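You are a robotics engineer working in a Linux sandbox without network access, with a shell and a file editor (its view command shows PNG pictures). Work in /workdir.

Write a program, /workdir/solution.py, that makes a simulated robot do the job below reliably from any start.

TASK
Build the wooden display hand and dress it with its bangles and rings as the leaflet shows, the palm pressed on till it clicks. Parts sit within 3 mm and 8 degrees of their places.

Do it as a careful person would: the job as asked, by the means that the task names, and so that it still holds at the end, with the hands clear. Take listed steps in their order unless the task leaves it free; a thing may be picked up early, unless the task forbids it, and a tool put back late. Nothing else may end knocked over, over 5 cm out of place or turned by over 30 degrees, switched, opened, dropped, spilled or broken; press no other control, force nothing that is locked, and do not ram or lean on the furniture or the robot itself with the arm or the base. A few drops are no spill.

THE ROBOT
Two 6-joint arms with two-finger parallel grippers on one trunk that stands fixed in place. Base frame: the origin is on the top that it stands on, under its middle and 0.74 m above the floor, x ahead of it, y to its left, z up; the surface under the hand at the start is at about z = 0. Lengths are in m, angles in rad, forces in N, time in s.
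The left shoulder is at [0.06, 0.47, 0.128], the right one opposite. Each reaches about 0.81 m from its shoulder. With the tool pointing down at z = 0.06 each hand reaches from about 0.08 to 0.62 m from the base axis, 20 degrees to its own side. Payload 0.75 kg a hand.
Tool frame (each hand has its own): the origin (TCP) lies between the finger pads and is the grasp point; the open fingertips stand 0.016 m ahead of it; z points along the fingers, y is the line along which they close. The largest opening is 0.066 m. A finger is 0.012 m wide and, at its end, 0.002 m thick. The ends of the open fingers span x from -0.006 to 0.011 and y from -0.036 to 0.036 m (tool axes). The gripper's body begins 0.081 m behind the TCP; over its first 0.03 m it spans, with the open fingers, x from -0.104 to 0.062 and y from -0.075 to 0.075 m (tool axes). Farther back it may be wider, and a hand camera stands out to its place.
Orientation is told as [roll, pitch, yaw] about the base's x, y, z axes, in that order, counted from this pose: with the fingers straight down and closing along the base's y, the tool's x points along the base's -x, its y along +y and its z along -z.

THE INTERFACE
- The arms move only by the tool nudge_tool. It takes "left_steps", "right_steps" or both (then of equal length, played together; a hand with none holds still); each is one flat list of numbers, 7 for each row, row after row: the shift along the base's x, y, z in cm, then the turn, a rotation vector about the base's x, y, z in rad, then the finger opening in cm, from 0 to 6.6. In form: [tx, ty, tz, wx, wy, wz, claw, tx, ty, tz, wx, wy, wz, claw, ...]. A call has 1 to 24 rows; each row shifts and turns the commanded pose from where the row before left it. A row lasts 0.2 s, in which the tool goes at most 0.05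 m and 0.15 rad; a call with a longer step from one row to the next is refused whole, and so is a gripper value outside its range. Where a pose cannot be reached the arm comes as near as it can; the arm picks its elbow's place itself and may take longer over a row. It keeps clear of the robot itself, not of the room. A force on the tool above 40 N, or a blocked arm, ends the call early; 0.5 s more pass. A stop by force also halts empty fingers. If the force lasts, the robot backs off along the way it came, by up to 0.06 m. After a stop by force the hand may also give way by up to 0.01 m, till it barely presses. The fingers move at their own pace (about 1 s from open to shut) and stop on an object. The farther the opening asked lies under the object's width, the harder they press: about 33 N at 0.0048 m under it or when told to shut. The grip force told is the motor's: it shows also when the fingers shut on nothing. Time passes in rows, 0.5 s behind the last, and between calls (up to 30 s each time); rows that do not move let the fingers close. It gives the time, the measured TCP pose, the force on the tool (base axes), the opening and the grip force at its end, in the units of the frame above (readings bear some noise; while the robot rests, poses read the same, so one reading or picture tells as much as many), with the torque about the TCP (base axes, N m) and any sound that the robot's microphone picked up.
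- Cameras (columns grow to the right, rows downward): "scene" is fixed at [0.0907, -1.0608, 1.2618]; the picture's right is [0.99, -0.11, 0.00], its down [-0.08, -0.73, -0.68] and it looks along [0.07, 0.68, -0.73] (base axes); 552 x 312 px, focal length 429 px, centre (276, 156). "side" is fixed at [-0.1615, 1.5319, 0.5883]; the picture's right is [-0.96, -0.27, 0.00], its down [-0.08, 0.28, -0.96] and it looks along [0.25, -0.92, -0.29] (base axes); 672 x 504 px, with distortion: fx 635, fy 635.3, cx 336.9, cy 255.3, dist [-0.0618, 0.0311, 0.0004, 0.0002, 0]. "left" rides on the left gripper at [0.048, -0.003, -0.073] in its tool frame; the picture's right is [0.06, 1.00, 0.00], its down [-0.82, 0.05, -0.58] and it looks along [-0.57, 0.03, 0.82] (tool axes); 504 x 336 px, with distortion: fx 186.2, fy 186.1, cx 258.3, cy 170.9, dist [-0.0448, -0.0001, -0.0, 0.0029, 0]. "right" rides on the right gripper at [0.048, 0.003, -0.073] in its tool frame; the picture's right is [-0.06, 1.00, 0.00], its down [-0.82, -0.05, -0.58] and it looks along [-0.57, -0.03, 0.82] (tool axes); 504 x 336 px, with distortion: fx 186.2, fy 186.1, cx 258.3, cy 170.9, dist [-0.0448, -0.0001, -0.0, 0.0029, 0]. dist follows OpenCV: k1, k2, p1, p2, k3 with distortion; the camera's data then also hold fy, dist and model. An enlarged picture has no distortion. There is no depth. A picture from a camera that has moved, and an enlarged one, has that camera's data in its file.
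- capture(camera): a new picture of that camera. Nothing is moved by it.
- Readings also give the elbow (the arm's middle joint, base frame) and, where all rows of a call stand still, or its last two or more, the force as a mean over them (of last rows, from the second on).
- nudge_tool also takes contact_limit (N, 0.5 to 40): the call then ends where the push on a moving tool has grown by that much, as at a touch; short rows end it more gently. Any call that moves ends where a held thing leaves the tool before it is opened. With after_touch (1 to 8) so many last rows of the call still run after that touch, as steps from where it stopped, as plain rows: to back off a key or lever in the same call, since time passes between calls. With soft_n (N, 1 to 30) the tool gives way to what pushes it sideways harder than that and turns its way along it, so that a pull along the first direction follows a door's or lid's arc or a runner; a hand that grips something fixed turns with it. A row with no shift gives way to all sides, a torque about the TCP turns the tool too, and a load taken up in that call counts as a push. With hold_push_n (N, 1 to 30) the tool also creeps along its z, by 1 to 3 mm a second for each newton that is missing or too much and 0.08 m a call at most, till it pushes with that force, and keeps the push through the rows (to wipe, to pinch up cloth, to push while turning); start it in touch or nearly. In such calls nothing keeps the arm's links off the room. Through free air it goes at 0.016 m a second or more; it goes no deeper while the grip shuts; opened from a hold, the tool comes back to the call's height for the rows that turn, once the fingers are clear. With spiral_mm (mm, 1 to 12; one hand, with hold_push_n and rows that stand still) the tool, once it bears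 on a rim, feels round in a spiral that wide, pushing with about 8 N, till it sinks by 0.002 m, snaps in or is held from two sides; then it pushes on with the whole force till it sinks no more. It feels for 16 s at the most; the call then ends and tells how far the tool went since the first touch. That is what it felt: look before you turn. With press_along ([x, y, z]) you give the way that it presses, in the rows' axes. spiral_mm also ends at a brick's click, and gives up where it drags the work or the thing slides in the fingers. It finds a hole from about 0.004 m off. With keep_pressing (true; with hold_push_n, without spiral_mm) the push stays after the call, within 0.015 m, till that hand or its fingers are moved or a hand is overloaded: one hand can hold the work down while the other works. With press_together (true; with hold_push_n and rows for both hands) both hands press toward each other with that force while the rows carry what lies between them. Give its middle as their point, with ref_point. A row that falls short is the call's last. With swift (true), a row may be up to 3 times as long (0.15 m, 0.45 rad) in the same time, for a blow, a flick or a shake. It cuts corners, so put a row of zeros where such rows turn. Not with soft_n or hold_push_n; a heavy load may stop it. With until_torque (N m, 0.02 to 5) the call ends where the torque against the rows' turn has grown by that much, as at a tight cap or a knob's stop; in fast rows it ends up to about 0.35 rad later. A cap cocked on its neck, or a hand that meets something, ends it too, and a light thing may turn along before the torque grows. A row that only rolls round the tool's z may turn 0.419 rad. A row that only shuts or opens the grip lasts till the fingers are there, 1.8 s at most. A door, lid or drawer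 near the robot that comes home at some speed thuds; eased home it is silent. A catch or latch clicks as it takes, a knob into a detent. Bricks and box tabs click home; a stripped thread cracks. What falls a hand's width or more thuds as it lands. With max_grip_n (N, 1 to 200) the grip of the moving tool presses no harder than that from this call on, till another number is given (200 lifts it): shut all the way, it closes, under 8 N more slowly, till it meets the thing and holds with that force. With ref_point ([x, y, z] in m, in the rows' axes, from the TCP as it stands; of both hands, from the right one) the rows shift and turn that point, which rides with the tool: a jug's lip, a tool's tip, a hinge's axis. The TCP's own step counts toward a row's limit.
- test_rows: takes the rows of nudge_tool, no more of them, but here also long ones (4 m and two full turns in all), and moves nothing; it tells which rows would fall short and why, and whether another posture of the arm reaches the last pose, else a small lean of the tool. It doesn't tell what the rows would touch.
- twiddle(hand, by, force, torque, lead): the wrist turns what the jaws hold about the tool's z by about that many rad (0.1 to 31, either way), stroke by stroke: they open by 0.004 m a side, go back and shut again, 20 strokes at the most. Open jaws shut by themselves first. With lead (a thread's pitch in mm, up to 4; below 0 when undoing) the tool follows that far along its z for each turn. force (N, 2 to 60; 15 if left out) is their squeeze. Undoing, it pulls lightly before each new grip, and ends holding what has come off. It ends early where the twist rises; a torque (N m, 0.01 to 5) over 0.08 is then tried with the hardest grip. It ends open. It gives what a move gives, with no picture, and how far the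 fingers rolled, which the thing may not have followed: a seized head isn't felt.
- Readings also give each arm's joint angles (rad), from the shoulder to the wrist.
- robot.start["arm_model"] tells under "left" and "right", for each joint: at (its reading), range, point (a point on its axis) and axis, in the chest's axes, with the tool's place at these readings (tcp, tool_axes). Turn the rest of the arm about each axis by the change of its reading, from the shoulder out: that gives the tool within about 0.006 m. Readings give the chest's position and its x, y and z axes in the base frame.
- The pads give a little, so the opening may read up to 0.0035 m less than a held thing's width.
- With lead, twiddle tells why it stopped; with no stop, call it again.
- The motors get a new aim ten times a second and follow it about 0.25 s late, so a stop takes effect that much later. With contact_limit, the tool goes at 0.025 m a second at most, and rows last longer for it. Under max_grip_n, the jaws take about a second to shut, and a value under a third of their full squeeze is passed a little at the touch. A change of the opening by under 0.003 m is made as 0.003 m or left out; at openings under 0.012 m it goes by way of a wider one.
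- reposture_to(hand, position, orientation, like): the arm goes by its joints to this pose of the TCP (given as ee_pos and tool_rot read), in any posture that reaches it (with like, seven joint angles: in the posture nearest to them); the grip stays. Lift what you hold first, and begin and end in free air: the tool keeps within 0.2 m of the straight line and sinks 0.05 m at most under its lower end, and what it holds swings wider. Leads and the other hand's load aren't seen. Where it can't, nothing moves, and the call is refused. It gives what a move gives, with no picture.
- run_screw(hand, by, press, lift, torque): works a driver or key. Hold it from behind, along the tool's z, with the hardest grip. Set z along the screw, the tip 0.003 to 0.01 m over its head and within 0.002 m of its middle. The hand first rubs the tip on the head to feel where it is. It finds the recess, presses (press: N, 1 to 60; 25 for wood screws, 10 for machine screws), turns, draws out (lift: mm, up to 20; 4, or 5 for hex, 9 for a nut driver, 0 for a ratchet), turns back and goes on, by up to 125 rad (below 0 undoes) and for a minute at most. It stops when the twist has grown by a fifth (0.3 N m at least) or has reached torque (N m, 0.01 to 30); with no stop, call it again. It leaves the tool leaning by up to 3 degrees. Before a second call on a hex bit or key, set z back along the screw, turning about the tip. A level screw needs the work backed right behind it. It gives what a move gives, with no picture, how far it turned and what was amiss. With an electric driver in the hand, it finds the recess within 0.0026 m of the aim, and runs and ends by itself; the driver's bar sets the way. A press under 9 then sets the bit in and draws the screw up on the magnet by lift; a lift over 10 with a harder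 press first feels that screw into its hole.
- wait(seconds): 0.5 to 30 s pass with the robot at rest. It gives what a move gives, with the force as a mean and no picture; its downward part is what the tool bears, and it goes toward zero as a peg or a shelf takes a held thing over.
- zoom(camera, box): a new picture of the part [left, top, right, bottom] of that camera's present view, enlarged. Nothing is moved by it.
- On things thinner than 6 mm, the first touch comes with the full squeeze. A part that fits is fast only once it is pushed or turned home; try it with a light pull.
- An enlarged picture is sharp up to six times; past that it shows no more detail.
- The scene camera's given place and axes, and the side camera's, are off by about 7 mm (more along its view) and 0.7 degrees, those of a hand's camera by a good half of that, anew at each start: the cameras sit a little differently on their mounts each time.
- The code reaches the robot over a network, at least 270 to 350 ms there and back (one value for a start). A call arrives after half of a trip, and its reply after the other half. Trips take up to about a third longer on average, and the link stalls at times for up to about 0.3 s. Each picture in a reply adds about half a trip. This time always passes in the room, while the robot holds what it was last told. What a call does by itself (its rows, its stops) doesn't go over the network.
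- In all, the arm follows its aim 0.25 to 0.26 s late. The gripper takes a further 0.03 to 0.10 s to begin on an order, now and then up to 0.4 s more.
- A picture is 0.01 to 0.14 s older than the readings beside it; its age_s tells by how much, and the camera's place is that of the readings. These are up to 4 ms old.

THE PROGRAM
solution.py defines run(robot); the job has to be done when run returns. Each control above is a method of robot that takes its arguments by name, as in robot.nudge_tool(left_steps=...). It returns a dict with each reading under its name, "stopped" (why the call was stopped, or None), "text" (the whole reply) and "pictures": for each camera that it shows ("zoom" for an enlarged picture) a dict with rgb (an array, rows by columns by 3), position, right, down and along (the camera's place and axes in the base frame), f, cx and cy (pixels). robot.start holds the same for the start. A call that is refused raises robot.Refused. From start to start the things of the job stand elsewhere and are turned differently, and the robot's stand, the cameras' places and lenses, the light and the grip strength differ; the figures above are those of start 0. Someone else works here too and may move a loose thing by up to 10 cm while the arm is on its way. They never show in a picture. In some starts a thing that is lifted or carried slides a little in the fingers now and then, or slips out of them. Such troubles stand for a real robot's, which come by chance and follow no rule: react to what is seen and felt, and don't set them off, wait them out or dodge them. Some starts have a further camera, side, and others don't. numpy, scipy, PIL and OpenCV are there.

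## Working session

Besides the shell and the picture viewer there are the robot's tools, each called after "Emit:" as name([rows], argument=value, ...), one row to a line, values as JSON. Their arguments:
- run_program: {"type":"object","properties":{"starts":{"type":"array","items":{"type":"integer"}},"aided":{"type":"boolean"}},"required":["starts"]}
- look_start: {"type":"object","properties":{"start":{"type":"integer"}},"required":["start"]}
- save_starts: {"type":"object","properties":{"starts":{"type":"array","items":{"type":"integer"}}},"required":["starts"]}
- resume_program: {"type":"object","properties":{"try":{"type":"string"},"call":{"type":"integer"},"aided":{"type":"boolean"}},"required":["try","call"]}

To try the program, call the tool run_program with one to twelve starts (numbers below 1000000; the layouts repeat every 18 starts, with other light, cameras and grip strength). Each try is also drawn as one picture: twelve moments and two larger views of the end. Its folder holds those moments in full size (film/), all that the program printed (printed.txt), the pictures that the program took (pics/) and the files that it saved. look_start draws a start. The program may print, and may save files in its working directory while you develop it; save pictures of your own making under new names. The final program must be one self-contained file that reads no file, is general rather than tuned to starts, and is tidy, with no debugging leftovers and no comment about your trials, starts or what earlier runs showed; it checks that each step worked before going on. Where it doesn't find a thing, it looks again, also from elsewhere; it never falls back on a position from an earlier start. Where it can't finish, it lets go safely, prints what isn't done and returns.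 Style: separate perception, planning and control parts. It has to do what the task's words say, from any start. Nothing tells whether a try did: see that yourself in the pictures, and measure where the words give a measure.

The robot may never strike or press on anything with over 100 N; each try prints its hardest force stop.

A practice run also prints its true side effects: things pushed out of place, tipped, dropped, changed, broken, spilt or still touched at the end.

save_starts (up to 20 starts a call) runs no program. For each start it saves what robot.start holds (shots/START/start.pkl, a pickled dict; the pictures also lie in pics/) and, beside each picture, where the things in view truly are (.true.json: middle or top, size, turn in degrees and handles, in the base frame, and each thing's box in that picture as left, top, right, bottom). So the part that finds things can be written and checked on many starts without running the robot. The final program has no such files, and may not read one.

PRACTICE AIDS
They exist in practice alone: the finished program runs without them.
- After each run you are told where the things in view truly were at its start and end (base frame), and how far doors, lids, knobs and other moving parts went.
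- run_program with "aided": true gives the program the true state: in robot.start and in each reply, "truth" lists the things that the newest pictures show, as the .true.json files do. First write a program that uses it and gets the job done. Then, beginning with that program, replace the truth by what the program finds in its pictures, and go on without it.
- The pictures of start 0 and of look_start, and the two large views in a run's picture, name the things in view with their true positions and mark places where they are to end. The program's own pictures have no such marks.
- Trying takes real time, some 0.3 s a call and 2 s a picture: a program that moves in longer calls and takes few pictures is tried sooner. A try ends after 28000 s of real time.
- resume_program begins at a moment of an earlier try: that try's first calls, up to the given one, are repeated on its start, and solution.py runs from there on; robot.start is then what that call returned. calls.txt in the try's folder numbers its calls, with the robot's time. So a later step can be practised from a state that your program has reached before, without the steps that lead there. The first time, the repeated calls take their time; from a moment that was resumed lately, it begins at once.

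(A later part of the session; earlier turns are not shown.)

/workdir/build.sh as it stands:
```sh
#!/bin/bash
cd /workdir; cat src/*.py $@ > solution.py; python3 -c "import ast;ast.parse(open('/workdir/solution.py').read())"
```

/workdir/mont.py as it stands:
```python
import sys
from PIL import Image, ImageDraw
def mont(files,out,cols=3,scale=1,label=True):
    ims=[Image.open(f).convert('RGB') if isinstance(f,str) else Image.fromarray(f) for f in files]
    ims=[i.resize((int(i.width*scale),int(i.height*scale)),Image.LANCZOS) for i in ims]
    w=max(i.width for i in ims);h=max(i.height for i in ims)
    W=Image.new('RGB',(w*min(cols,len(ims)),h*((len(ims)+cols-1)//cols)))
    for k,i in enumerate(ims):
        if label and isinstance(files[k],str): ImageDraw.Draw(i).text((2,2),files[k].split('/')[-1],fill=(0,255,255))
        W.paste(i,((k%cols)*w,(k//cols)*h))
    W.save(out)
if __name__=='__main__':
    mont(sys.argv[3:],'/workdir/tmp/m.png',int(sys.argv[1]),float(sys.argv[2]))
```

```bash
cd /workdir && cat src/70_arm.py exp/rig.py exp/full.py
```

```text
# ======================================================================================
# Control: one arm
# ======================================================================================


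class Trouble(Exception):
    """A step did not work."""


def rows_for(step):
    return int(max(norm(step[:3]) / 0.049, norm(step[3:]) / 0.148)) + 1


class Friction:
    """How far each joint's aim has to lead it, for its sag and its friction. A Kalman filter learns it."""

    LOCAL = 0.004

    def __init__(self, kin):
        self.kin, self.pull = kin, np.zeros(3)
        self.values = np.r_[-9, -4, -2.5, -5, -8, 0, 2.3, 7, 8, 1, 2.5, 2.5, 0, 1.9, 0.3, 20, 1, 0, np.zeros(12)] * 1e-3
        self.cov = np.diag(np.r_[0, 1, 1, 5, 5, 0, 1, 3, 3, 1, 1.5, 1.5, 0, 0.6, 0.8, 8, 2, 0,
                                 np.full(6, 1), np.full(6, 4)] * 1e-3) ** 2

    def terms(self, joints, ways):
        """Sag, friction, friction under load, an error of the aim itself, and what holds near this posture alone."""
        burden, J = self.kin.burden(joints, self.pull), self.kin.jacobian(joints)
        return np.hstack([np.diag(burden), np.diag(ways), np.diag(ways * np.abs(burden)),
                          np.linalg.solve(J.T @ J + 1e-4 * np.eye(6), J.T), np.eye(6)])

    def doubt_aim(self):
        self.values[18:24] = self.cov[18:24] = self.cov[:, 18:24] = 0
        self.cov[18:24, 18:24] = np.diag(spread(8, 1)) ** 2

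    def lead(self, joints, ways):
        return self.terms(joints, ways) @ self.values

    def learn(self, joints, ways, lead, travel):
        """The joints that have just moved show the lead which their way needs."""
        self.cov[-6:, -6:] += np.eye(6) * self.LOCAL ** 2 * min(travel / 0.5 + 0.01, 1)
        for terms, seen in zip(self.terms(joints, ways)[ways != 0], lead[ways != 0]):
            gap = seen - terms @ self.values
            gain = self.cov @ terms / (terms @ self.cov @ terms + 0.0025 ** 2 + 0.1 * gap ** 2)
            self.values = self.values + gain * gap
            self.cov = self.cov - np.outer(gain, terms @ self.cov)


class Arm:
    """Turns the joints' waypoints into rows and keeps the readings."""

    def __init__(self, robot, side, fellows):
        self.robot, self.side, self.fellows = robot, side, fellows
        self.kin = Kinematics(robot.start["arm_model"][side], np.array(robot.start["chest position"]))
        self.friction = Friction(self.kin)
        self.read(robot.start)
        self.claw, self.clicks = min(self.opening, OPEN), 0
        self.aim = self.kin.forward(self.joints - (0, 0.010, 0.008, 0, 0, 0))

    def stand_at(self, T):
        self.pose, self.joints = T, self.kin.solve(T)

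    def read(self, reply):
        turn = Rotation.from_euler("xyz", reply[self.side + "_tool_rot"]).as_matrix()
        self.stand_at(pose(reply[self.side + "_ee_pos"], turn @ ry(np.pi)))
        self.force = np.array(reply[self.side + "_contact_force"])
        self.opening = reply[self.side + "_opening"]
        self.squeeze = reply[self.side + "_grip_force"]

    def send(self, aims, **options):
        """One call. Returns why it was stopped, if it was."""
        rows = []
        for before, aim in zip([self.aim, *aims], aims):
            step = step_between(before, aim)
            n = rows_for(step)
            rows += [*(step[:3] * 100 / n), *(step[3:] / n), self.claw * 100] * n
        self.reply = self.robot.nudge_tool(**{self.side + "_steps": [round(float(x), 5) for x in rows]}, **options)
        self.aim = aims[-1]
        for arm in self.fellows.values():
            arm.read(self.reply)
        if self.reply["stopped"]:
            self.aim = self.pose
            self.friction.doubt_aim()
        self.clicks += "snap" in str(self.reply.get("heard")) or "click" in str(self.reply.get("heard"))
        return self.reply["stopped"]

    def grip(self, opening, **options):
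        self.claw = float(np.clip(opening, 0, OPEN))
        self.send([self.aim], **options)

    def holds(self):
        return self.claw == 0 and self.opening > 1.2 * MM

    def lead(self):
        return self.kin.solve(self.aim) - self.joints

    def bear(self, pull):
        """Stay in place and pull with about this force."""
        still = np.zeros(6)
        before = self.friction.lead(self.joints, still)
        self.friction.pull = pull
        ways = np.sign(self.friction.lead(self.joints, still) - before) / 2
        self.send([self.kin.forward(self.joints + self.friction.lead(self.joints, ways))] * 2)

    def follow(self, waypoints, rest=1, free=True, **options):
        """One row for each waypoint. A joint that keeps its way keeps at least the lead that it has."""
        start, lead = self.joints, self.lead()
        push = lead - self.friction.lead(start, np.zeros(6))
        aims, last = [], start
        for joints in waypoints:
            ways = np.sign(joints - last) * (np.abs(joints - last) > 0.0012)
            sag = self.friction.lead(joints, np.zeros(6))
            needed = self.friction.lead(joints, np.ones(6)) - sag
            kept = ways * push * (np.abs(joints - start) < 0.03)
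            push = np.where(ways != 0, ways * np.maximum(needed, kept), push)
            last = np.where(ways != 0, joints, last)
            aim, before = self.kin.forward(last + sag + push), aims[-1] if aims else self.aim
            step = step_between(before, aim)
            n = rows_for(step)
            aims += [stepped(before, step * (i + 1) / n) for i in range(n)]
        aims += aims[-1:] * rest
        for part in np.array_split(aims, -(-len(aims) // 24)):
            if self.send(part, **options):
                raise Trouble(f"the {self.side} arm was stopped: {self.reply['stopped']}")
        if free:
            moved = self.joints - (waypoints[-7] if len(waypoints) > 7 else start)
            ways = np.sign(moved) * (np.abs(moved) > 0.005) * (moved * push > 0)
            self.friction.learn(self.joints, ways, self.lead(), np.abs(self.joints - start).max())

    def travel(self, route, speed=1.0, **options):
        """Along a route of joint waypoints, easing in and out."""
        fine = np.vstack([np.linspace(a, b, 25)[1:] for a, b in zip(route, route[1:])])
        fine = np.vstack([route[0], fine])
        poses = [self.kin.forward(joints) for joints in fine]
        steps = np.array([step_between(a, b) for a, b in zip(poses, poses[1:])])
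        rows = np.max([norm(steps[:, :3]) / 0.042, norm(steps[:, 3:]) / 0.135,
                       np.abs(np.diff(fine, axis=0)).max(1) / 0.2], 0) / speed
        clock = np.r_[0, np.cumsum(rows)]
        n = int(clock[-1]) + 3
        pace = np.minimum(np.minimum(np.arange(n) + 1, np.arange(n)[::-1] + 0.6) / 2.5, 1)
        marks = np.cumsum(pace) / pace.sum() * clock[-1]
        self.follow(np.array([np.interp(marks, clock, column) for column in fine.T]).T, **options)


class Hands:
    """Moves the hands to true poses, as the belief has them."""

    def __init__(self, arms, belief):
        self.arms, self.belief = arms, belief

    def reading(self, side, joints):
        return joints - self.belief.joint_error(side, joints)

    def go(self, side, joints, speed=1.0, ignore=()):
        """By a free path."""
        route = Room(self.belief, side, max(self.arms[side].opening, self.arms[side].claw), ignore).path(
            self.belief.true_joints(side), joints)
        if route is None:
            raise Trouble(f"the {side} arm has no free path")
        self.arms[side].travel([self.reading(side, q) for q in route], speed)

    def park(self, side):
        kin = self.arms[side].kin
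        y = np.sign(kin.shoulder[1])
        self.go(side, kin.solve(pose(kin.shoulder + (0.22, -0.02 * y, 0.15), tool_axes(-0.1 * y, 0))))

    def reach(self, side, poses):
        """Go to the first of some tool poses, with the other arm out of the way of all of them."""
        joints = [self.arms[side].kin.solve(T) for T in poses]
        way = np.linspace(self.belief.true_joints(side), joints[0], 12)
        shared, alone = Room(self.belief, side), Room(self.belief, side, alone=True)
        if any(shared.clearance(q) < min(alone.clearance(q), 0.04) for q in (*joints, *way)):
            self.park(other_side(side))
        self.go(side, joints[0])

    def withdraw(self, side):
        """Back an empty hand out of where it is and raise it over the things on the table."""
        kin, room = self.arms[side].kin, Room(self.belief, side)
        here = self.belief.pose(side)
        if room.clearance(kin.solve(here)) < 0.012:
            ways = (here @ STAND_OFF, shifted(here, UP * 0.05))
            self.line(side, max(ways, key=lambda T: room.clearance(kin.solve(T))), 0.008, free=False)
        here = self.belief.pose(side)
        if here[2, 3] < 0.18:
            raised = kin.solve(shifted(here, UP * (0.2 - here[2, 3])))
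            if kin.margin(raised) > 0 and room.clearance(raised) > 0.025:
                self.go(side, raised)
            else:
                self.park(side)

    def line(self, side, goal, pace=0.012, **options):
        """Straight to a pose, by rows of at most this length."""
        arm, start = self.arms[side], self.belief.pose(side)
        step = step_between(start, goal)
        n = int(max(norm(step[:3]) / pace, norm(step[3:]) / (6 * pace))) + 1
        route = [self.reading(side, arm.kin.solve(stepped(start, step * (i + 1) / n))) for i in range(n)]
        arm.follow(route, **options)

    def shift(self, side, shift, pace=0.012, **options):
        self.line(side, shifted(self.belief.pose(side), shift), pace, **options)

    def drag(self, side, goal, lift, force):
        """Straight to a pose against a rubbing load. Returns the force that this seems to need."""
        way = unit((goal - self.belief.pose(side))[:3, 3] * (1, 1, 0))
        self.arms[side].bear(UP * lift + way * force)
        self.line(side, goal, 0.008, rest=0, free=False)
        return np.clip(force + 300 * (goal - self.belief.pose(side))[:3, 3] @ way, 0, 12)

    def levers(self, side, point):
        """How the joints shift and turn a point that rides on the hand."""
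        J = self.arms[side].kin.jacobian(self.belief.true_joints(side))
        J[:3] += np.cross(J[3:].T, self.belief.pose(side)[:3, :3] @ point).T
        return J

    def settle(self, side, goal, point, axis=UP, across=0.5 * MM, along=1.8 * MM, tries=8):
        """Work a point that rides on the hand to its place; the light joints do the fine work."""
        arm = self.arms[side]
        weights = np.eye(6) / (1.3 * DEG)
        weights[:3, :3] = (np.eye(3) - np.outer(axis, axis)) / across + np.outer(axis, axis) / along
        for attempt in range(tries + 1):
            error = weights @ step_between(self.belief.pose(side) @ pose(point), goal @ pose(point))
            if max(norm(error[:3]), norm(error[3:])) < 1 + 0.1 * attempt:
                return True
            if attempt == tries:
                return False
            J = weights @ self.levers(side, point)
            reluctance = np.diag(np.square([120, 150, 120, 30, 30, 30])) / max(1, error @ error / 9)
            change = np.linalg.solve(J.T @ J + reluctance, J.T @ error)
            arm.follow([arm.joints + np.clip(0.85 * change, -0.08, 0.08)])

    def dip(self, side, goal, point, axis, gap, depth):
        """Enter a hole with the shoulder joint alone, so that no other joint jerks the point aside."""
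        way = self.levers(side, point)[:3, 1]
        rate = -way @ axis
        self.settle(side, shifted(goal, -way * gap / rate), point, unit(way))
        gap = (apply(self.belief.pose(side), point) - apply(goal, point)) @ axis
        arm = self.arms[side]
        arm.follow(np.linspace(arm.joints, arm.joints + np.eye(6)[1] * (gap + depth) / rate, 5)[1:], free=False)

    def wiggle(self, side, axes):
        """Circle the aim about the third axis, so that a chamfer slides off the rim that it bears on."""
        arm = self.arms[side]
        circles = [axes @ rz(1.05 * i)[:, 0] * radius for i, radius in enumerate(np.linspace(2, 4.8, 15) * MM)]
        arm.send([shifted(arm.aim, shift) for shift in (*circles, 0, 0)])


import pickle, time, sys
np.set_printoptions(precision=1,suppress=True,linewidth=170)
_src=open('/workdir/dev.py').read()
exec(_src[_src.index('def truth_scene'):_src.index('def fit_group')])
def fmt(T): 
    d=pose_twist(T); return f"{(d[:3]/MM).round(1)} {(d[3:]/DEG).round(1)}"
class Tap:
    """dev wrapper: counts calls, keeps truth, prints unusual reply lines"""
    def __init__(s,robot): s.r=robot; s.start=robot.start; s.Refused=robot.Refused; s.n=0; s.truth=robot.start.get('truth'); s.t=0
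    def __getattr__(s,k):
        def f(**a):
            s.n+=1; r=getattr(s.r,k)(**a)
            if r.get('truth'): s.truth=r['truth']
            s.t=r.get('time',s.t)
            if k not in('zoom','capture'):
                x=[l for l in r['text'].split('\n') if not l.startswith(('time','left_','right_','chest','head pan','left joints','right joints'))]
                if x or r['stopped'] or r.get('heard'): print(f'  [{s.n}] REPLY',r['stopped'],x)
            return r
        return f
_absorb=Belief.absorb; _fitinit=Fit.__init__; _pic=Eyes.picture; TAP=[None]; SHOTS=[]
def _p(self,side,*a,**k):
    flush(); p=_pic(self,side,*a,**k); p.n=TAP[0].n; SHOTS.append((p,[])); return p
def _f(self,picture,shape,*a,**k):
    _fitinit(self,picture,shape,*a,**k); self.used=False
    if SHOTS and SHOTS[-1][0] is picture: SHOTS[-1][1].append(self)
def _a(self,name,fit):
    fit.used=True; _absorb(self,name,fit)
_confirm=Eyes.accept
def _c(self,name,f,least):
    r=_confirm(self,name,f,least); picture=f.picture
    if f.share>0.05: print(f"    [{picture.n}] {picture.camera[0]} {name}: {'ok' if r else 'NO'} sup {f.support:.2f} sh {f.share:.2f} sur {f.surprise:.1f} d {(f.twist[:3]/MM).round(1)} -> {fmt(self.belief.locals[name])}")
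    return r
_track=Eyes.track
def _t(self,picture,name):
    c=self.belief.cov.copy(); f=_track(self,picture,name)
    if not np.allclose(c,self.belief.cov,atol=1e-12): print(f'    [{picture.n}] MOVED {name}')
    return f
def flush():
    while SHOTS:
        p,fits=SHOTS.pop(); im=p.rgb.copy()
        for f in fits:
            if len(f.outline) and (f.used or len(fits)<8):
                for x,w in zip(f.outline.at(f.placed)[1],np.resize(getattr(f,'weights',[0]),len(f.outline))):
                    if p.holds(x): im[int(x[1]+.5),int(x[0]+.5)]=((0,255,255) if w>0.4 else (0,0,255)) if f.used else (255,0,255)
        cv2.imwrite(f'v{p.n:04d}.png',im[...,::-1])
Eyes.picture=_p; Fit.__init__=_f; Belief.absorb=_a; Eyes.accept=_c; Eyes.track=_t
def all_truth(robot):
    import glob; sys.path.insert(0,'/workdir'); from truth_all import things
    have=[int(d.split('/')[-1]) for d in glob.glob('/workdir/shots/*')]; T=list(robot.start['truth'])
    same=lambda t,u:u['name']==t['name'] and norm(np.array(u['centre'])-t['centre'])<0.006
    lay=max(range(18),key=lambda s:sum(any(same(t,u) for u in T) for t in things(s)))
    for s in have:
        if s%18==lay:
            for t in things(s):
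                if not any(same(t,u) for u in T): T.append(t)
    return T
def rig(robot):
    robot=TAP[0]=Tap(robot); arms={}
    for s in('left','right'): arms[s]=Arm(robot,s,arms)
    B=Belief(arms); return robot,arms,B,Eyes(robot,arms,B),Hands(arms,B)
def seed(B,truth):
    S=truth_scene(truth); flat=spread((3,3,0.1),(0.05,0.05,2))
    get=lambda n:[T for a,T,m in S if m==n]
    for k,n in (('foot','display foot'),('wrist','wooden wrist'),('palm','wooden palm'),('thumb','wooden thumb')): B.put(k,None,get(n)[0],flat)
    B.loosen('palm',spread(0.7,0.7))
    for k,T in zip(BANGLES,get('resin bangle')): B.put(k,None,T,flat)
    B.put('board',None,get('long wooden finger')[0]@pose((0,-.0335,-.022)),flat)
    for k,i in (('index',0),('little',1),('middle',2),('third',4)): B.put(k,'board',pose(np.array(BOARD_HOLES[i])*MM),spread((.4,.4,.2),(1,1,0)))
    for (k,_,_),p in zip(RINGS,BOARD_POSTS): B.put(k,'board',pose(np.array(p)*MM),spread((.5,.5,.2),.2))
    for t in truth:
        if t['name']=='leaflet': B.put('leaflet',None,pose((*t['centre'][:2],0),rz(t['yaw']*DEG)),flat)
def tr(name):
    return [(t['centre'],t['yaw'],t['tilt']) for t in TAP[0].truth if name in t['name']]

_send=Arm.send; MOVES=[]
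def _s(self,aims,**o):
    r=_send(self,aims,**o); lead=self.kin.solve(self.aim)-self.joints
    MOVES.append(dict(n=TAP[0].n,side=self.side,aim=self.aim,q=self.joints,F=self.force,T=self.reply[self.side+'_torque'],leads=np.array([self.friction.lead(self.joints,k*np.ones(6)) for k in(-1,1)])))
    who=[f.name for f in __import__('traceback').extract_stack()[-6:-1] if f.name not in('follow','send','run','<module>')]
    print(f"  [{TAP[0].n}] {TAP[0].t:.0f}s {self.side[0]} {'.'.join(who[-3:])} rows {len(aims)} F {self.force} lead {(lead*1e3).round().astype(int)} op {self.opening*1e3:.1f}/{self.squeeze:.0f}")
    return r
Arm.send=_s
if 'Work' in globals():
    _sight=Work.sight
    def _si(self,side,name,*a,**k):
        o0=seat_offset(self.belief,name); r=_sight(self,side,name,*a,**k); o=seat_offset(self.belief,name)
        print(f'  OFFSET {name} before {(o0[0]/MM).round(1)} now {(o[0]/MM).round(1)} tilt {o[1]/DEG:.1f} entry {SEATS[name].entry/MM:.0f}'); return r
    Work.sight=_si

class _P(pickle.Pickler):
    def persistent_id(s,o):
        if isinstance(o,Tap): return 'robot'
        if isinstance(o,type) and globals().get(o.__name__) is o and o.__module__==Tap.__module__: return o.__name__
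class _U(pickle.Unpickler):
    def persistent_load(s,k): return TAP[0] if k=='robot' else globals()[k]
def save(obj):
    flush(); _P(open(f'state{TAP[0].n}.pkl','wb')).dump((TAP[0].n,obj)); print('STATE',TAP[0].n)
def restore(robot,path):
    TAP[0]=Tap(robot); TAP[0].n,obj=_U(open(path,'rb')).load(); return TAP[0],obj

_bg=Finder.best_guess
def _b(self,picture,name,parent,guesses,*a):
    t=time.process_time(); n=len(SHOTS[-1][1]); r=_bg(self,picture,name,parent,guesses,*a); f=r[0]
    if SHOTS[-1][0] is picture: SHOTS[-1][1][n:]=[f]
    if parent!='board': print(f"    [{picture.n}] GUESS {name} x{len(guesses)} sup {f.support:.2f} sh {f.share:.2f} sur {f.surprise:.1f} score {f.score:.0f} at {fmt(self.belief.pose(picture.camera)@f.placed)} {time.process_time()-t:.1f}s")
    return r
Finder.best_guess=_b
TN={'foot':'display foot','board':'peg board','palm':'wooden palm','wrist':'wooden wrist','thumb':'wooden thumb','index':'medium','third':'medium','middle':'long','little':'short','leaflet':'leaflet','case':'case'}
def compare(B,truth):
    out=[]
    for n in B.things():
        c=[t for t in truth if TN.get(n,n.split()[-1]) in t['name']]
        if c:
            t=min(c,key=lambda t:norm(B.middle(n)-t['centre'])); e=norm((B.middle(n)-t['centre'])[:2]) if n!='leaflet' else norm((B.pose(n)[:3,3]-t['centre'])[:2])
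            y=wrap(heading(B.pose(n)[:3,0])-t['yaw']*DEG)/DEG if n in('foot','board','palm','leaflet') else 0
            out.append(f"{n[:4]} {e*1e3:.0f}"+(f"/{y:.0f}" if y else ''))
    return ' '.join(out)
import builtins, traceback
_mount=Job.mount; _slide=Work.slide; _survey=Scout.survey; _run=run; SAID=[]
def _m(self,name):
    print('=====',name); save(self); _mount(self,name); o=seat_offset(self.belief,name)
    print('DONE',name,o[0]/MM,round(o[1]/DEG,1),'TRUE',TAP[0].truth and tr(TN.get(name,name.split()[-1])))
def _sl(self,side,grasp,a,b):
    f=lambda T:f"{(T[:2,3]*1e3).round()} {heading(T[:3,0])/DEG:.0f}"
    print('SLIDE',side,f(a),'->',f(b),'tilt %.0f z %.0f'%(angle_between(grasp.pose[:3,2],-UP)/DEG,grasp.pose[2,3]*1e3)); _slide(self,side,grasp,a,b); print('SLID',f(self.belief.pose('foot')))
def _su(self):
    _survey(self); print('SURVEYED',TAP[0].n,[f"{n} {(self.belief.middle(n)[:2]*1e3).round()} {heading(self.belief.pose(n)[:3,0])/DEG:.0f}" for n in self.belief.things() if not self.belief.parents[n]],sorted(round(float(v),2) for v in self.finder.redness.values()),[int(self.belief.locals[n][0,3]*1e3) for n in (*FINGERS,'gold ring','silver ring','blue ring')])
Job.mount=_m; Work.slide=_sl; Scout.survey=_su
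Job.__getstate__=lambda s:{k:v for k,v in vars(s).items() if k!='troubles'}
LOG=open('log.txt','w')
def print(*a,**k):
    builtins.print(*a,file=LOG,flush=True)
    if isinstance(a[0],str) and a[0].startswith(('Fitting','Moving','Stopping','Clearing','Not done','The display','CRASH')): builtins.print(f'[{TAP[0].n}]',a[0][:150])
def run(robot):
    TAP[0]=Tap(robot)
    try: _run(TAP[0])
    except Exception as e: print(traceback.format_exc()); print('CRASH '+repr(e))
    finally: flush(); pickle.dump(MOVES,open('moves.pkl','wb'))
```

```bash
cd /workdir && grep -n "===== palm" runs/025_start114/log.txt; awk '/===== palm/,/===== thumb/' runs/025_start114/log.txt | cut -c1-190 | head -120
```

```text
350:===== palm
===== palm
STATE 204
  [205] 339s r reach.go.travel rows 17 F [ 9.6  0.5 -2.2] lead [ -5 -28  -1   7  -6  -5] op 45.6/0
    [206] r palm: ok sup 0.90 sh 0.80 sur 1.0 d [ 0.4  0.5 -0.9] -> [ 297.2 -377.7   18.5] [60.9 88.9 81.4]
    [207] r palm: ok sup 0.94 sh 0.84 sur 0.5 d [-0.4 -0.2 -0. ] -> [ 297.3 -378.2   18.4] [60.8 89.  81.6]
  [208] 342s r take.grasp.line rows 4 F [ 1.2 -1.1  4.4] lead [ 4  3 -5  5  0 -4] op 28.6/0
    [209] r palm: ok sup 0.87 sh 0.75 sur 0.9 d [ 0.5  0.  -0.1] -> [ 296.9 -378.    18.4] [60.8 88.9 81.5]
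  [210] 344s r take.grasp.settle rows 2 F [ 2.3 -0.6  4.6] lead [ 3  4 -5  8 -1 -6] op 28.6/0
  [211] 346s r take.grasp.settle rows 2 F [0.2 0.4 4. ] lead [ 0  1 -2  6 -7 -7] op 28.6/0
  [212] 347s r take.grasp.settle rows 2 F [ 2.1 -0.4  4.5] lead [ 1  3 -2  2 -6 -1] op 28.6/0
  [213] 349s r take.grasp.line rows 6 F [ 1.8 -1.4  5.8] lead [ 4  4 -3  3 -6  2] op 28.4/0
  [214] 350s r take.grasp.grip rows 1 F [ 1.3 -1.2  6.6] lead [ 3  4 -3  3 -6  1] op 23.0/28
  [215] 352s r take.shift.line rows 7 F [-0.9 -0.3 -8.5] lead [ -1 -31 -17   4   6  -1] op 21.6/28
  [216] REPLY stopped in row 4 (right hand): the held thing left the tool; the commanded pose is now the measured one ['stopped in row 4 (right hand): the held thing left the tool; the comma
  [216] 355s r take.shift.line rows 4 F [ 3.  -0.5  1.3] lead [0 0 0 0 0 0] op 0.0/20
Fitting the palm: the right arm was stopped: stopped in row 4 (right hand): the held thing left the tool; the commanded pose is now the measured one.
  [217] 356s r mount.recover.grip rows 1 F [3.2 0.5 0.9] lead [0 0 0 0 0 0] op 0.0/20
  [218] 357s r mount.recover.grip rows 1 F [ 2.3 -0.3  0.9] lead [ 0  0 -1  0  0  0] op 30.0/0
  [219] 359s l withdraw.go.travel rows 5 F [-0.4 -0.3 -6.5] lead [  1 -23 -17   7   5   4] op 65.9/0
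  [220] 362s r recover.withdraw.line rows 8 F [ 0.   1.1 -6.4] lead [ -3 -21  -8  -2   6   1] op 30.0/0
  [221] 364s r withdraw.go.travel rows 5 F [ 0.4  0.6 -5.5] lead [ -2 -23  -5  -3   8   2] op 30.0/0
  [222] 367s r reach.go.travel rows 12 F [-9.2  5.6  0.1] lead [-8  8 -3  8  8 -6] op 65.9/0
    [223] MOVED palm
    [223] r palm: ok sup 0.94 sh 1.00 sur 2.0 d [-6.2  0.1 18.5] -> [ 314.8 -376.9   18.2] [65.8 82.7 76.6]
  [224] 372s r reach.go.travel rows 12 F [10.  -1.  -0.8] lead [ -1 -23   7   3  -6  -6] op 45.1/0
    [225] r palm: ok sup 0.88 sh 0.81 sur 1.4 d [0.  0.3 2.5] -> [ 316.6 -376.4   18.1] [66.  82.5 76.4]
    [226] r palm: ok sup 0.94 sh 0.85 sur 0.4 d [0.2 0.  0. ] -> [ 316.7 -376.1   18.1] [66.1 82.4 76.2]
  [227] 375s r take.grasp.line rows 4 F [ 0.3 -1.2  4.7] lead [ 3 13  3  1 -6  3] op 28.9/0
    [228] r palm: ok sup 0.90 sh 0.75 sur 0.6 d [-0.1  0.   0.2] -> [ 316.7 -376.2   18.2] [66.  82.4 76.2]
  [229] 376s r take.grasp.settle rows 2 F [ 1.4 -1.4  4. ] lead [ 3 11  4 -1 -4  2] op 28.9/0
  [230] 378s r take.grasp.settle rows 2 F [ 1.5 -1.7  4.7] lead [ 2 13  0 -1  2  3] op 28.9/0
  [231] 380s r take.grasp.line rows 6 F [ 2.3 -1.8  5.3] lead [ 6 13  3 -4 -6  8] op 28.9/0
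  [232] 381s r take.grasp.grip rows 1 F [-1.6 -0.2  5.9] lead [ 4 13  3 -2 -5  3] op 22.7/28
  [233] 384s r take.shift.line rows 7 F [ 1.3 -0.3 -7.1] lead [  1 -25  -8  -1   4   2] op 21.6/28
  [234] 385s r take.shift.line rows 4 F [-0.6 -0.2 -7.5] lead [ -2 -23  -9   1   5   0] op 21.6/28
    [235] MOVED palm
    [235] r palm: ok sup 0.86 sh 0.69 sur 1.8 d [ -0.1 -12.2  -0.1] -> [81.4 29.8 30.6] [-63.3 -60.3  36.4]
  [236] 391s r reach.go.travel rows 22 F [-0.5  0.8  1.5] lead [ 5 -9  8  4  4 -8] op 21.6/28
  [237] 396s l watch.go.travel rows 17 F [-1.3 -0.9  2.1] lead [ -5  -8   6   0  -5 -16] op 65.9/0
  [238] 400s l watch.go.travel rows 16 F [2.2 0.  4.3] lead [ -1  -5   0   0  -7 -17] op 65.9/0
    [239] l foot: NO sup 0.93 sh 0.14 sur 1.5 d [2.5 0.  1.8] -> [195.3  73.5  -0.4] [   0.2   -0.4 -162.6]
    [239] l wrist: ok sup 0.97 sh 0.47 sur 1.2 d [ 3.  -0.   1.4] -> [ 0.5 -0.6 20.7] [-0.  -0.1 -0.1]
    [239] l palm: ok sup 0.87 sh 0.83 sur 2.6 d [ 1.  -3.2 -5.5] -> [82.9 28.3 33. ] [-61.5 -60.2  35.6]
    [240] MOVED palm
    [240] r palm: ok sup 0.91 sh 0.71 sur 1.3 d [ 2.7 -3.7 -2.8] -> [86.3 28.  37.2] [-62.1 -62.1  33.8]
  OFFSET palm before [ 1.7 -0.5 51.9] now [ 4.5 -7.  43.5] tilt 1.4 entry 25
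  [241] 403s r fit.thread.line rows 3 F [-8.9 -9.6 -0.2] lead [-2 -7 -9 -7  7  1] op 21.6/28
    [242] l foot: ok sup 1.00 sh 0.16 sur 1.0 d [-0.8 -0.  -0.1] -> [195.3  73.2  -0.3] [   0.3   -0.4 -162.7]
    [242] l wrist: ok sup 0.95 sh 0.58 sur 0.5 d [-0.2 -0.2  0.2] -> [ 0.5 -0.6 20.7] [-0.1 -0.1 -0.1]
    [242] MOVED palm
    [242] l palm: ok sup 0.93 sh 0.87 sur 1.3 d [-2.9  3.8  2.7] -> [83.8 28.3 32.8] [-61.2 -60.2  35.5]
    [243] r palm: ok sup 0.87 sh 0.68 sur 3.0 d [ 2.  -0.4 -2.7] -> [87.1 28.8 33.6] [-60.6 -60.3  35.4]
  OFFSET palm before [ 0.8 -0.7 30.9] now [-2.1  4.2 33.4] tilt 1.9 entry 25
  [244] 406s r thread.dip.settle rows 2 F [2.  1.6 2.6] lead [ 4 -9  7 -1  4  0] op 21.6/28
  [245] 407s r thread.dip.settle rows 2 F [-2.7 -1.9  1.2] lead [  4 -12   6  -8   3   1] op 21.6/28
  [246] 408s r thread.dip.settle rows 2 F [-1.9 -3.2  1.5] lead [  4 -13   4   0   0  -4] op 21.6/28
  [247] 410s r thread.dip.settle rows 2 F [-2.4 -4.8  1.5] lead [  3 -14   6   1  -5  -7] op 21.6/28
  [248] 412s r fit.thread.dip rows 5 F [-5. -6.  4.] lead [  4  -4   4 -15  -2 -12] op 21.6/28
    [249] l foot: NO sup 1.00 sh 0.13 sur 0.5 d [-0.1 -0.  -0.2] -> [194.4  73.5  -0.3] [   0.3   -0.4 -162.7]
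    [249] l wrist: ok sup 0.88 sh 0.58 sur 0.3 d [-0.   0.1  0. ] -> [ 0.5 -0.6 20.7] [-0.1 -0.  -0.1]
    [249] l palm: ok sup 0.95 sh 0.85 sur 1.0 d [0.1 0.5 0.5] -> [86.8 29.4 33.2] [-60.7 -60.3  36.1]
    [250] MOVED palm
    [250] r palm: ok sup 0.90 sh 0.68 sur 0.5 d [ 0.9 -3.1  1.1] -> [86.  29.3 36.6] [-61.5 -62.4  34.6]
  OFFSET palm before [-0.9 -1.4 24. ] now [ 0.  -3.8 25.3] tilt 3.6 entry 25
  [251] 415s r fit.thread.line rows 5 F [ 0.8 -0.4 -6.7] lead [  4 -56  -4  -5  -6   2] op 21.6/28
    [252] l foot: NO sup 1.00 sh 0.14 sur 0.5 d [-0.2 -0.1 -0.1] -> [194.3  73.4  -0.3] [   0.3   -0.4 -162.7]
    [252] l wrist: ok sup 0.96 sh 0.57 sur 0.3 d [-0.1 -0.  -0. ] -> [ 0.5 -0.6 20.7] [-0.1  0.  -0.1]
    [252] l palm: ok sup 0.93 sh 0.84 sur 2.5 d [-0.5  2.6 -0.3] -> [86.4 29.7 34.2] [-61.1 -61.   35.8]
    [253] r palm: ok sup 0.87 sh 0.68 sur 1.6 d [ 0.4 -0.2  0.1] -> [86.4 29.9 34.5] [-60.8 -61.3  35.9]
  OFFSET palm before [ 0.4 -0.4 30. ] now [ 0.3  2.7 30.2] tilt 1.6 entry 25
  [254] 418s r thread.dip.settle rows 2 F [-0.1 -0.3  0.9] lead [  5 -13  12  -2  -3  -4] op 21.6/28
  [255] 419s r thread.dip.settle rows 2 F [-0.1  1.   2. ] lead [  4 -15  15   0   1  -4] op 21.6/28
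  [256] 421s r fit.thread.dip rows 5 F [1.8 2.3 2.4] lead [ 4 -7  6 -4  2 -3] op 21.6/28
    [257] l foot: NO sup 1.00 sh 0.12 sur 0.8 d [ 0.4 -0.2 -0.3] -> [193.8  73.4  -0.3] [   0.2   -0.4 -162.7]
    [257] l wrist: ok sup 0.89 sh 0.52 sur 0.7 d [ 0.1 -0.3 -0.2] -> [ 0.5 -0.7 20.7] [-0.2  0.1 -0.1]
    [257] l palm: ok sup 0.94 sh 0.84 sur 1.3 d [-0.7  0.5 -0.6] -> [86.6 29.7 33.7] [-60.8 -60.7  36.3]
    [258] r palm: ok sup 0.84 sh 0.70 sur 1.0 d [0.3 0.2 0.1] -> [86.7 30.  33.6] [-60.6 -60.9  36.2]
  OFFSET palm before [ 1.   0.2 18.6] now [ 0.7  1.3 17.6] tilt 1.9 entry 25
  [259] 424s r fit.lower.line rows 7 F [2.7 1.3 3.8] lead [  3  -6  13  -3   0 -21] op 21.6/29
    [260] l foot: NO sup 1.00 sh 0.11 sur 0.7 d [ 0.4  0.2 -0.2] -> [193.4  73.4  -0.3] [   0.2   -0.4 -162.7]
    [260] l wrist: ok sup 1.00 sh 0.36 sur 0.8 d [-0.1 -0.1 -0. ] -> [ 0.6 -0.7 20.7] [-0.4  0.1 -0.2]
    [260] l palm: ok sup 0.93 sh 0.90 sur 1.8 d [-0.9  1.7 -0.4] -> [87.  30.  31.8] [-60.2 -59.7  36.9]
    [261] r palm: ok sup 0.88 sh 0.68 sur 1.1 d [0.4 0.1 0. ] -> [87.1 30.3 31.8] [-60.  -60.   36.9]
  OFFSET palm before [ 0.9 -0.7  2.7] now [0.1 1.3 2. ] tilt 0.9 entry 25
  [262] 427s r fit.lower.line rows 3 F [4.3 3.8 5. ] lead [  4  -4   4 -17  -2 -10] op 21.6/28
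    [263] l foot: NO sup 1.00 sh 0.13 sur 0.9 d [ 0.7  0.2 -0.2] -> [193.1  73.4  -0.3] [   0.2   -0.4 -162.7]
    [263] l wrist: ok sup 0.97 sh 0.36 sur 0.4 d [ 0.  -0.1 -0. ] -> [ 0.6 -0.7 20.7] [-0.5  0.1 -0.2]
    [263] l palm: ok sup 0.94 sh 0.89 sur 1.2 d [0.1 1.4 0.4] -> [87.  30.9 30.7] [-59.8 -59.5  37.7]
    [264] r palm: ok sup 0.84 sh 0.70 sur 0.9 d [0.2 0.2 0. ] -> [87.  31.2 30.6] [-59.6 -59.7  37.7]
  OFFSET palm before [ 0.4 -0.4  1.5] now [0.7 1.4 1.9] tilt 1.4 entry 25
  [265] 430s r fit.lower.line rows 3 F [-1.  -3.2  6.6] lead [  6  -2   4 -20  -6 -18] op 21.6/28
    [266] l foot: NO sup 1.00 sh 0.12 sur 0.9 d [ 0.5  0.4 -0.2] -> [192.9  73.4  -0.3] [   0.2   -0.3 -162.7]
    [266] l wrist: ok sup 0.97 sh 0.33 sur 0.6 d [-0.2 -0.1  0. ] -> [ 0.6 -0.8 20.7] [-0.6  0.1 -0.2]
    [266] l palm: ok sup 0.92 sh 0.90 sur 1.7 d [0.8 0.4 1.5] -> [86.3 32.6 30.7] [-59.3 -60.4  38.7]
    [267] r palm: ok sup 0.86 sh 0.68 sur 0.7 d [0.1 0.1 0.1] -> [86.2 32.8 30.6] [-59.2 -60.5  38.6]
  OFFSET palm before [-0.3  0.6  0.4] now [0.9 1.1 1.9] tilt 1.5 entry 25
  [268] 434s r fit.let_go.grip rows 1 F [ 0.  -1.9  1.1] lead [  6  -2   4 -22  -5 -21] op 29.7/0
  [269] 436s r fit.let_go.line rows 8 F [ 8.7  9.7 -5.3] lead [ -2 -49  10 -14   3  -8] op 29.7/0
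    [270] l foot: NO sup 1.00 sh 0.10 sur 1.1 d [ 0.8  0.6 -0.1] -> [192.9  73.5  -0.3] [   0.2   -0.3 -162.7]
    [270] l wrist: ok sup 0.97 sh 0.36 sur 0.5 d [-0.2 -0.1  0. ] -> [ 0.6 -0.8 20.7] [-0.7  0.2 -0.2]
    [270] GUESS palm x4 sup 0.95 sh 0.92 sur 1.7 score 716 at [192.3  72.4  97.2] [   0.3   -0.8 -161.5] 0.1s
  [271] 442s l reach.go.travel rows 18 F [-7.   8.7 -4.7] lead [ -8  -6 -18   4  -2  -3] op 40.0/0
  [272] 446s l reach.go.travel rows 18 F [  4.9 -13.4   5.9] lead [ -1 -39  -3  -4  -4   7] op 40.0/0
    [273] l palm: ok sup 0.84 sh 1.00 sur 2.0 d [-2.8 -1.8 -0.9] -> [ 0.4  0.8 97.6] [ 0.7 -0.1  0.9]
  [274] 448s l advance.press.grip rows 1 F [  4.3 -12.9   5.9] lead [  1 -38  -5  -7  -2   5] op 0.0/22
  [275] 451s l advance.press.line rows 7 F [  4.2 -13.    4.5] lead [  3 -42   3  -5  -6   1] op 0.0/22
  [276] 452s l mount.advance.press rows 2 F [  3.6 -10.9   9.7] lead [  2 -26   7  -6  -7   0] op 0.0/22
  [277] 453s l mount.advance.press rows 2 F [  4.3 -10.4  12.7] lead [  2 -16   9  -6  -5   2] op 0.0/22
  [278] REPLY None ['heard: snap']
  [278] 455s l mount.advance.press rows 2 F [ 3.1 -8.8 16.8] lead [ 2 -6 10 -6 -4  1] op 0.0/22
  [279] 456s l mount.advance.press rows 5 F [-2.9  9.5 -6.7] lead [  2  -9 -23  -6   8  -1] op 0.0/22
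  [280] 458s l advance.press.line rows 6 F [-3.8 12.1 -7.5] lead [ -1  -1 -26  -6  13   5] op 0.0/21
  [281] 462s l reach.go.travel rows 14 F [ 1.5 -1.9  3.8] lead [  3   0   2 -18   7   4] op 65.9/0
    [282] l foot: NO sup 1.00 sh 0.13 sur 0.8 d [ 0.3 -0.8 -0.2] -> [192.8  73.1  -0.3] [   0.2   -0.3 -162.7]
    [282] l wrist: ok sup 0.90 sh 0.36 sur 2.1 d [ 1.1 -0.7 -0.1] -> [ 0.4 -1.2 20.7] [-0.8 -0.  -0.2]
    [282] GUESS palm x4 sup 0.86 sh 1.00 sur 2.9 score 758 at [193.9  73.6  96. ] [   1.    -1.9 -161.5] 0.2s
DONE palm [-0.8  0.2  0.8] 1.3 TRUE None
===== thumb
```

```bash
cd /workdir && for d in runs/025_*; do echo $d; grep -E "^DONE" $d/log.txt | cut -c1-60 | tr '\n' ';' | sed 's/DONE //g; s/TRUE None//g'; echo; grep -c MOVED $d/log.txt; done
```

```text
runs/025_start108
wrist [-0.4 -0.5  2. ] 1.0 ;red bangle [ 0.3 -0.9 -0.1] 0.8 ;white bangle [ 0.2  1.2 -0.3] 0.4 ;green bangle [-0.6 -1.7 -0. ] 0.2 ;palm [0.  0.4 1. ] 0.2 ;thumb [ 1.2 -0.7  0.4] 3.4 ;index [-0.1 -0.1  0.2] 1.2 ;middle [ 0.4 -0.5 -0. ] 1.7 ;third [0.1 0.8 0.4] 0.2 ;little [ 0.1 -0.6  0.5] 2.5 ;gold ring [ 0.1 -0.9  0.4] 2.8 ;silver ring [ 0.3 -0.8 -1.4] 3.9 ;blue ring [ 0.  -1.  -1.1] 2.1 ;
46
runs/025_start110
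wrist [-0.1 -0.3  1.7] 1.3 ;red bangle [ 0.9 -0.5  0.5] 0.1 ;white bangle [ 0.7 -0.8  0.4] 0.5 ;green bangle [-0.6  1.  -0.5] 0.3 ;palm [-0.5  0.6  1.8] 1.2 ;thumb [-1.3 -0.7  1.3] 2.0 ;index [ 0.1 -0.1  0.3] 1.7 ;middle [-0.3 -0.1  0.3] 0.6 ;third [-0.   0.1  0.4] 0.6 ;little [ 0.  -0.  -0.1] 0.7 ;gold ring [-0.4 -0.8  0.6] 4.3 ;silver ring [ 0.1 -0.4  1.1] 0.0 ;blue ring [ 0.3 -0.9 -1. ] 1.5 ;
34
runs/025_start111
wrist [-0.6  0.5  1. ] 0.7 ;red bangle [ 0.  -1.1 -0.1] 1.1 ;white bangle [ 1.2 -0.2  0.2] 0.2 ;green bangle [-0.8 -1.  -0.3] 0.0 ;palm [-0.6  0.4  1. ] 0.8 ;thumb [-0.3 -0.7  0.7] 3.0 ;index [-0.3 -0.1  0.1] 1.4 ;middle [-0.3 -0.3  0.2] 2.6 ;third [-0.2 -0.   0.2] 1.3 ;little [-0.1  0.3  0.3] 0.1 ;gold ring [ 0.2 -0.4  0.8] 3.4 ;silver ring [-0.3 -0.5  0.6] 1.5 ;blue ring [-0.3 -1.2  0.4] 4.5 ;
40
runs/025_start113
wrist [-0.8  0.4  1. ] 1.3 ;red bangle [ 0.4  1.1 -0. ] 0.2 ;white bangle [ 0.1  0.8 -0.1] 0.3 ;green bangle [-0.5  0.5  0.1] 0.7 ;palm [-0.5  1.3 -0.1] 1.7 ;thumb [-1.7  0.9  0.3] 3.9 ;index [ 0.1 -0.8 -0.1] 1.3 ;middle [0.1 0.5 0.3] 0.4 ;third [0.2 0.  0.3] 1.9 ;little [ 0.4 -0.5  0. ] 0.5 ;gold ring [-0.7 -0.   1. ] 1.7 ;silver ring [-1.1  0.5 -1.8] 6.1 ;blue ring [ 0.7 -1.4 -1.6] 0.5 ;
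47
runs/025_start114
wrist [0.5 0.8 1.4] 0.6 ;red bangle [-0.3  0.   0.3] 0.3 ;white bangle [-0.5 -1.2  0. ] 0.2 ;green bangle [-0.4  1.2 -0.2] 0.2 ;palm [-0.8  0.2  0.8] 1.3 ;thumb [0.1 0.1 0.1] 3.7 ;index [ 0.2 -0.   0.3] 0.6 ;middle [-0.5 -0.5  0. ] 1.4 ;third [ 0.  -0.6  0.2] 1.3 ;little [0.  0.1 0.4] 1.1 ;gold ring [-0.5 -1.   0.9] 2.8 ;silver ring [ 0.5 -0.6  0.6] 3.5 ;blue ring [ 0.5 -1.1 -1.1] 0.9 ;
41
runs/025_start115
wrist [-0.7 -0.3  1.2] 0.7 ;red bangle [ 0.4 -0.5  0.2] 0.2 ;white bangle [-0.1 -0.3  0.2] 0.4 ;green bangle [-0.7  0.6 -0.4] 0.3 ;palm [-0.4  0.4  0.7] 0.6 ;thumb [-0.8 -0.7  0.5] 2.4 ;index [-0.2  0.4  0.2] 0.5 ;middle [-0.3  0.3  0.5] 1.1 ;third [-0.2 -0.2  0.2] 0.6 ;little [-0.2 -0.5  0.6] 2.9 ;gold ring [ 0.1 -0.7  0.7] 4.2 ;silver ring [-0.1  0.2 -1. ] 1.5 ;blue ring [-0.1 -2.  -1.5] 2.6 ;
33
runs/025_start118
wrist [-0.6 -0.   0.6] 0.3 ;red bangle [ 0.1 -0.9  0.4] 0.1 ;white bangle [0.6 0.  0.8] 0.7 ;green bangle [1.2 0.7 0.2] 0.1 ;palm [-0.6  0.5  0.8] 0.4 ;thumb [0.5 0.4 0.2] 3.1 ;index [-0.1  0.1  0.3] 0.4 ;middle [-0.  -0.9  0. ] 2.6 ;third [-0.2 -0.2  0.3] 0.8 ;little [ 0.2 -0.3 -0. ] 0.0 ;gold ring [-0.7 -0.5 -0.4] 1.0 ;silver ring [-0.3  0.5  1.9] 4.4 ;blue ring [ 0.2 -1.5 -0.2] 1.9 ;
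44
runs/025_start119
wrist [0.1 1.2 1.5] 0.6 ;red bangle [-0.7  0.5  0.6] 0.2 ;white bangle [-0.4 -0.9  0.2] 0.4 ;green bangle [ 0.2  0.4 -0.2] 0.7 ;palm [-0.5 -0.1  0.9] 1.0 ;thumb [-0.4  1.   0.8] 2.3 ;index [-0.2 -0.1  0.4] 1.0 ;middle [ 0.2 -0.   0.3] 1.3 ;third [-0. -0.  0.] 1.9 ;little [0.2 0.3 0.7] 1.0 ;gold ring [-0.5  0.3  1.2] 2.4 ;silver ring [-0.6  0.8  1.5] 0.8 ;blue ring [-0.2 -0.6 -1.1] 0.3 ;
35
```

```bash
cd /workdir && ./build.sh exp/rig.py exp/full.py && cat ends.py
```

```text
"""end views of runs: last review pictures"""
import sys,glob,re,cv2,numpy as np
from mont import mont
ims=[]
for d in sorted(glob.glob(f'runs/{sys.argv[1]}_*')):
    fs=sorted((f for f in glob.glob(d+'/pics/*.png')),key=lambda f:int(f.split('/')[-1].split('_')[0]))
    calls=[l.split()[3] for l in open(d+'/calls.txt')]
    pc=[i for i,c in enumerate(calls) if c in('capture','zoom')]
    k=max(j for j in range(len(pc)-12) if pc[j+12]-pc[j]==12); off=len(fs)-len(pc)
    a,b=(cv2.imread(fs[off+k+j])[...,::-1] for j in (0,7))
    im=np.hstack([cv2.resize(x[:,84:420],(150,150),interpolation=cv2.INTER_AREA) for x in (a,b)]).copy(); cv2.putText(im,d.split('start')[1],(2,12),0,0.45,(255,255,0)); ims.append(im)
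mont(ims,'tmp/m.png',4,1)
```

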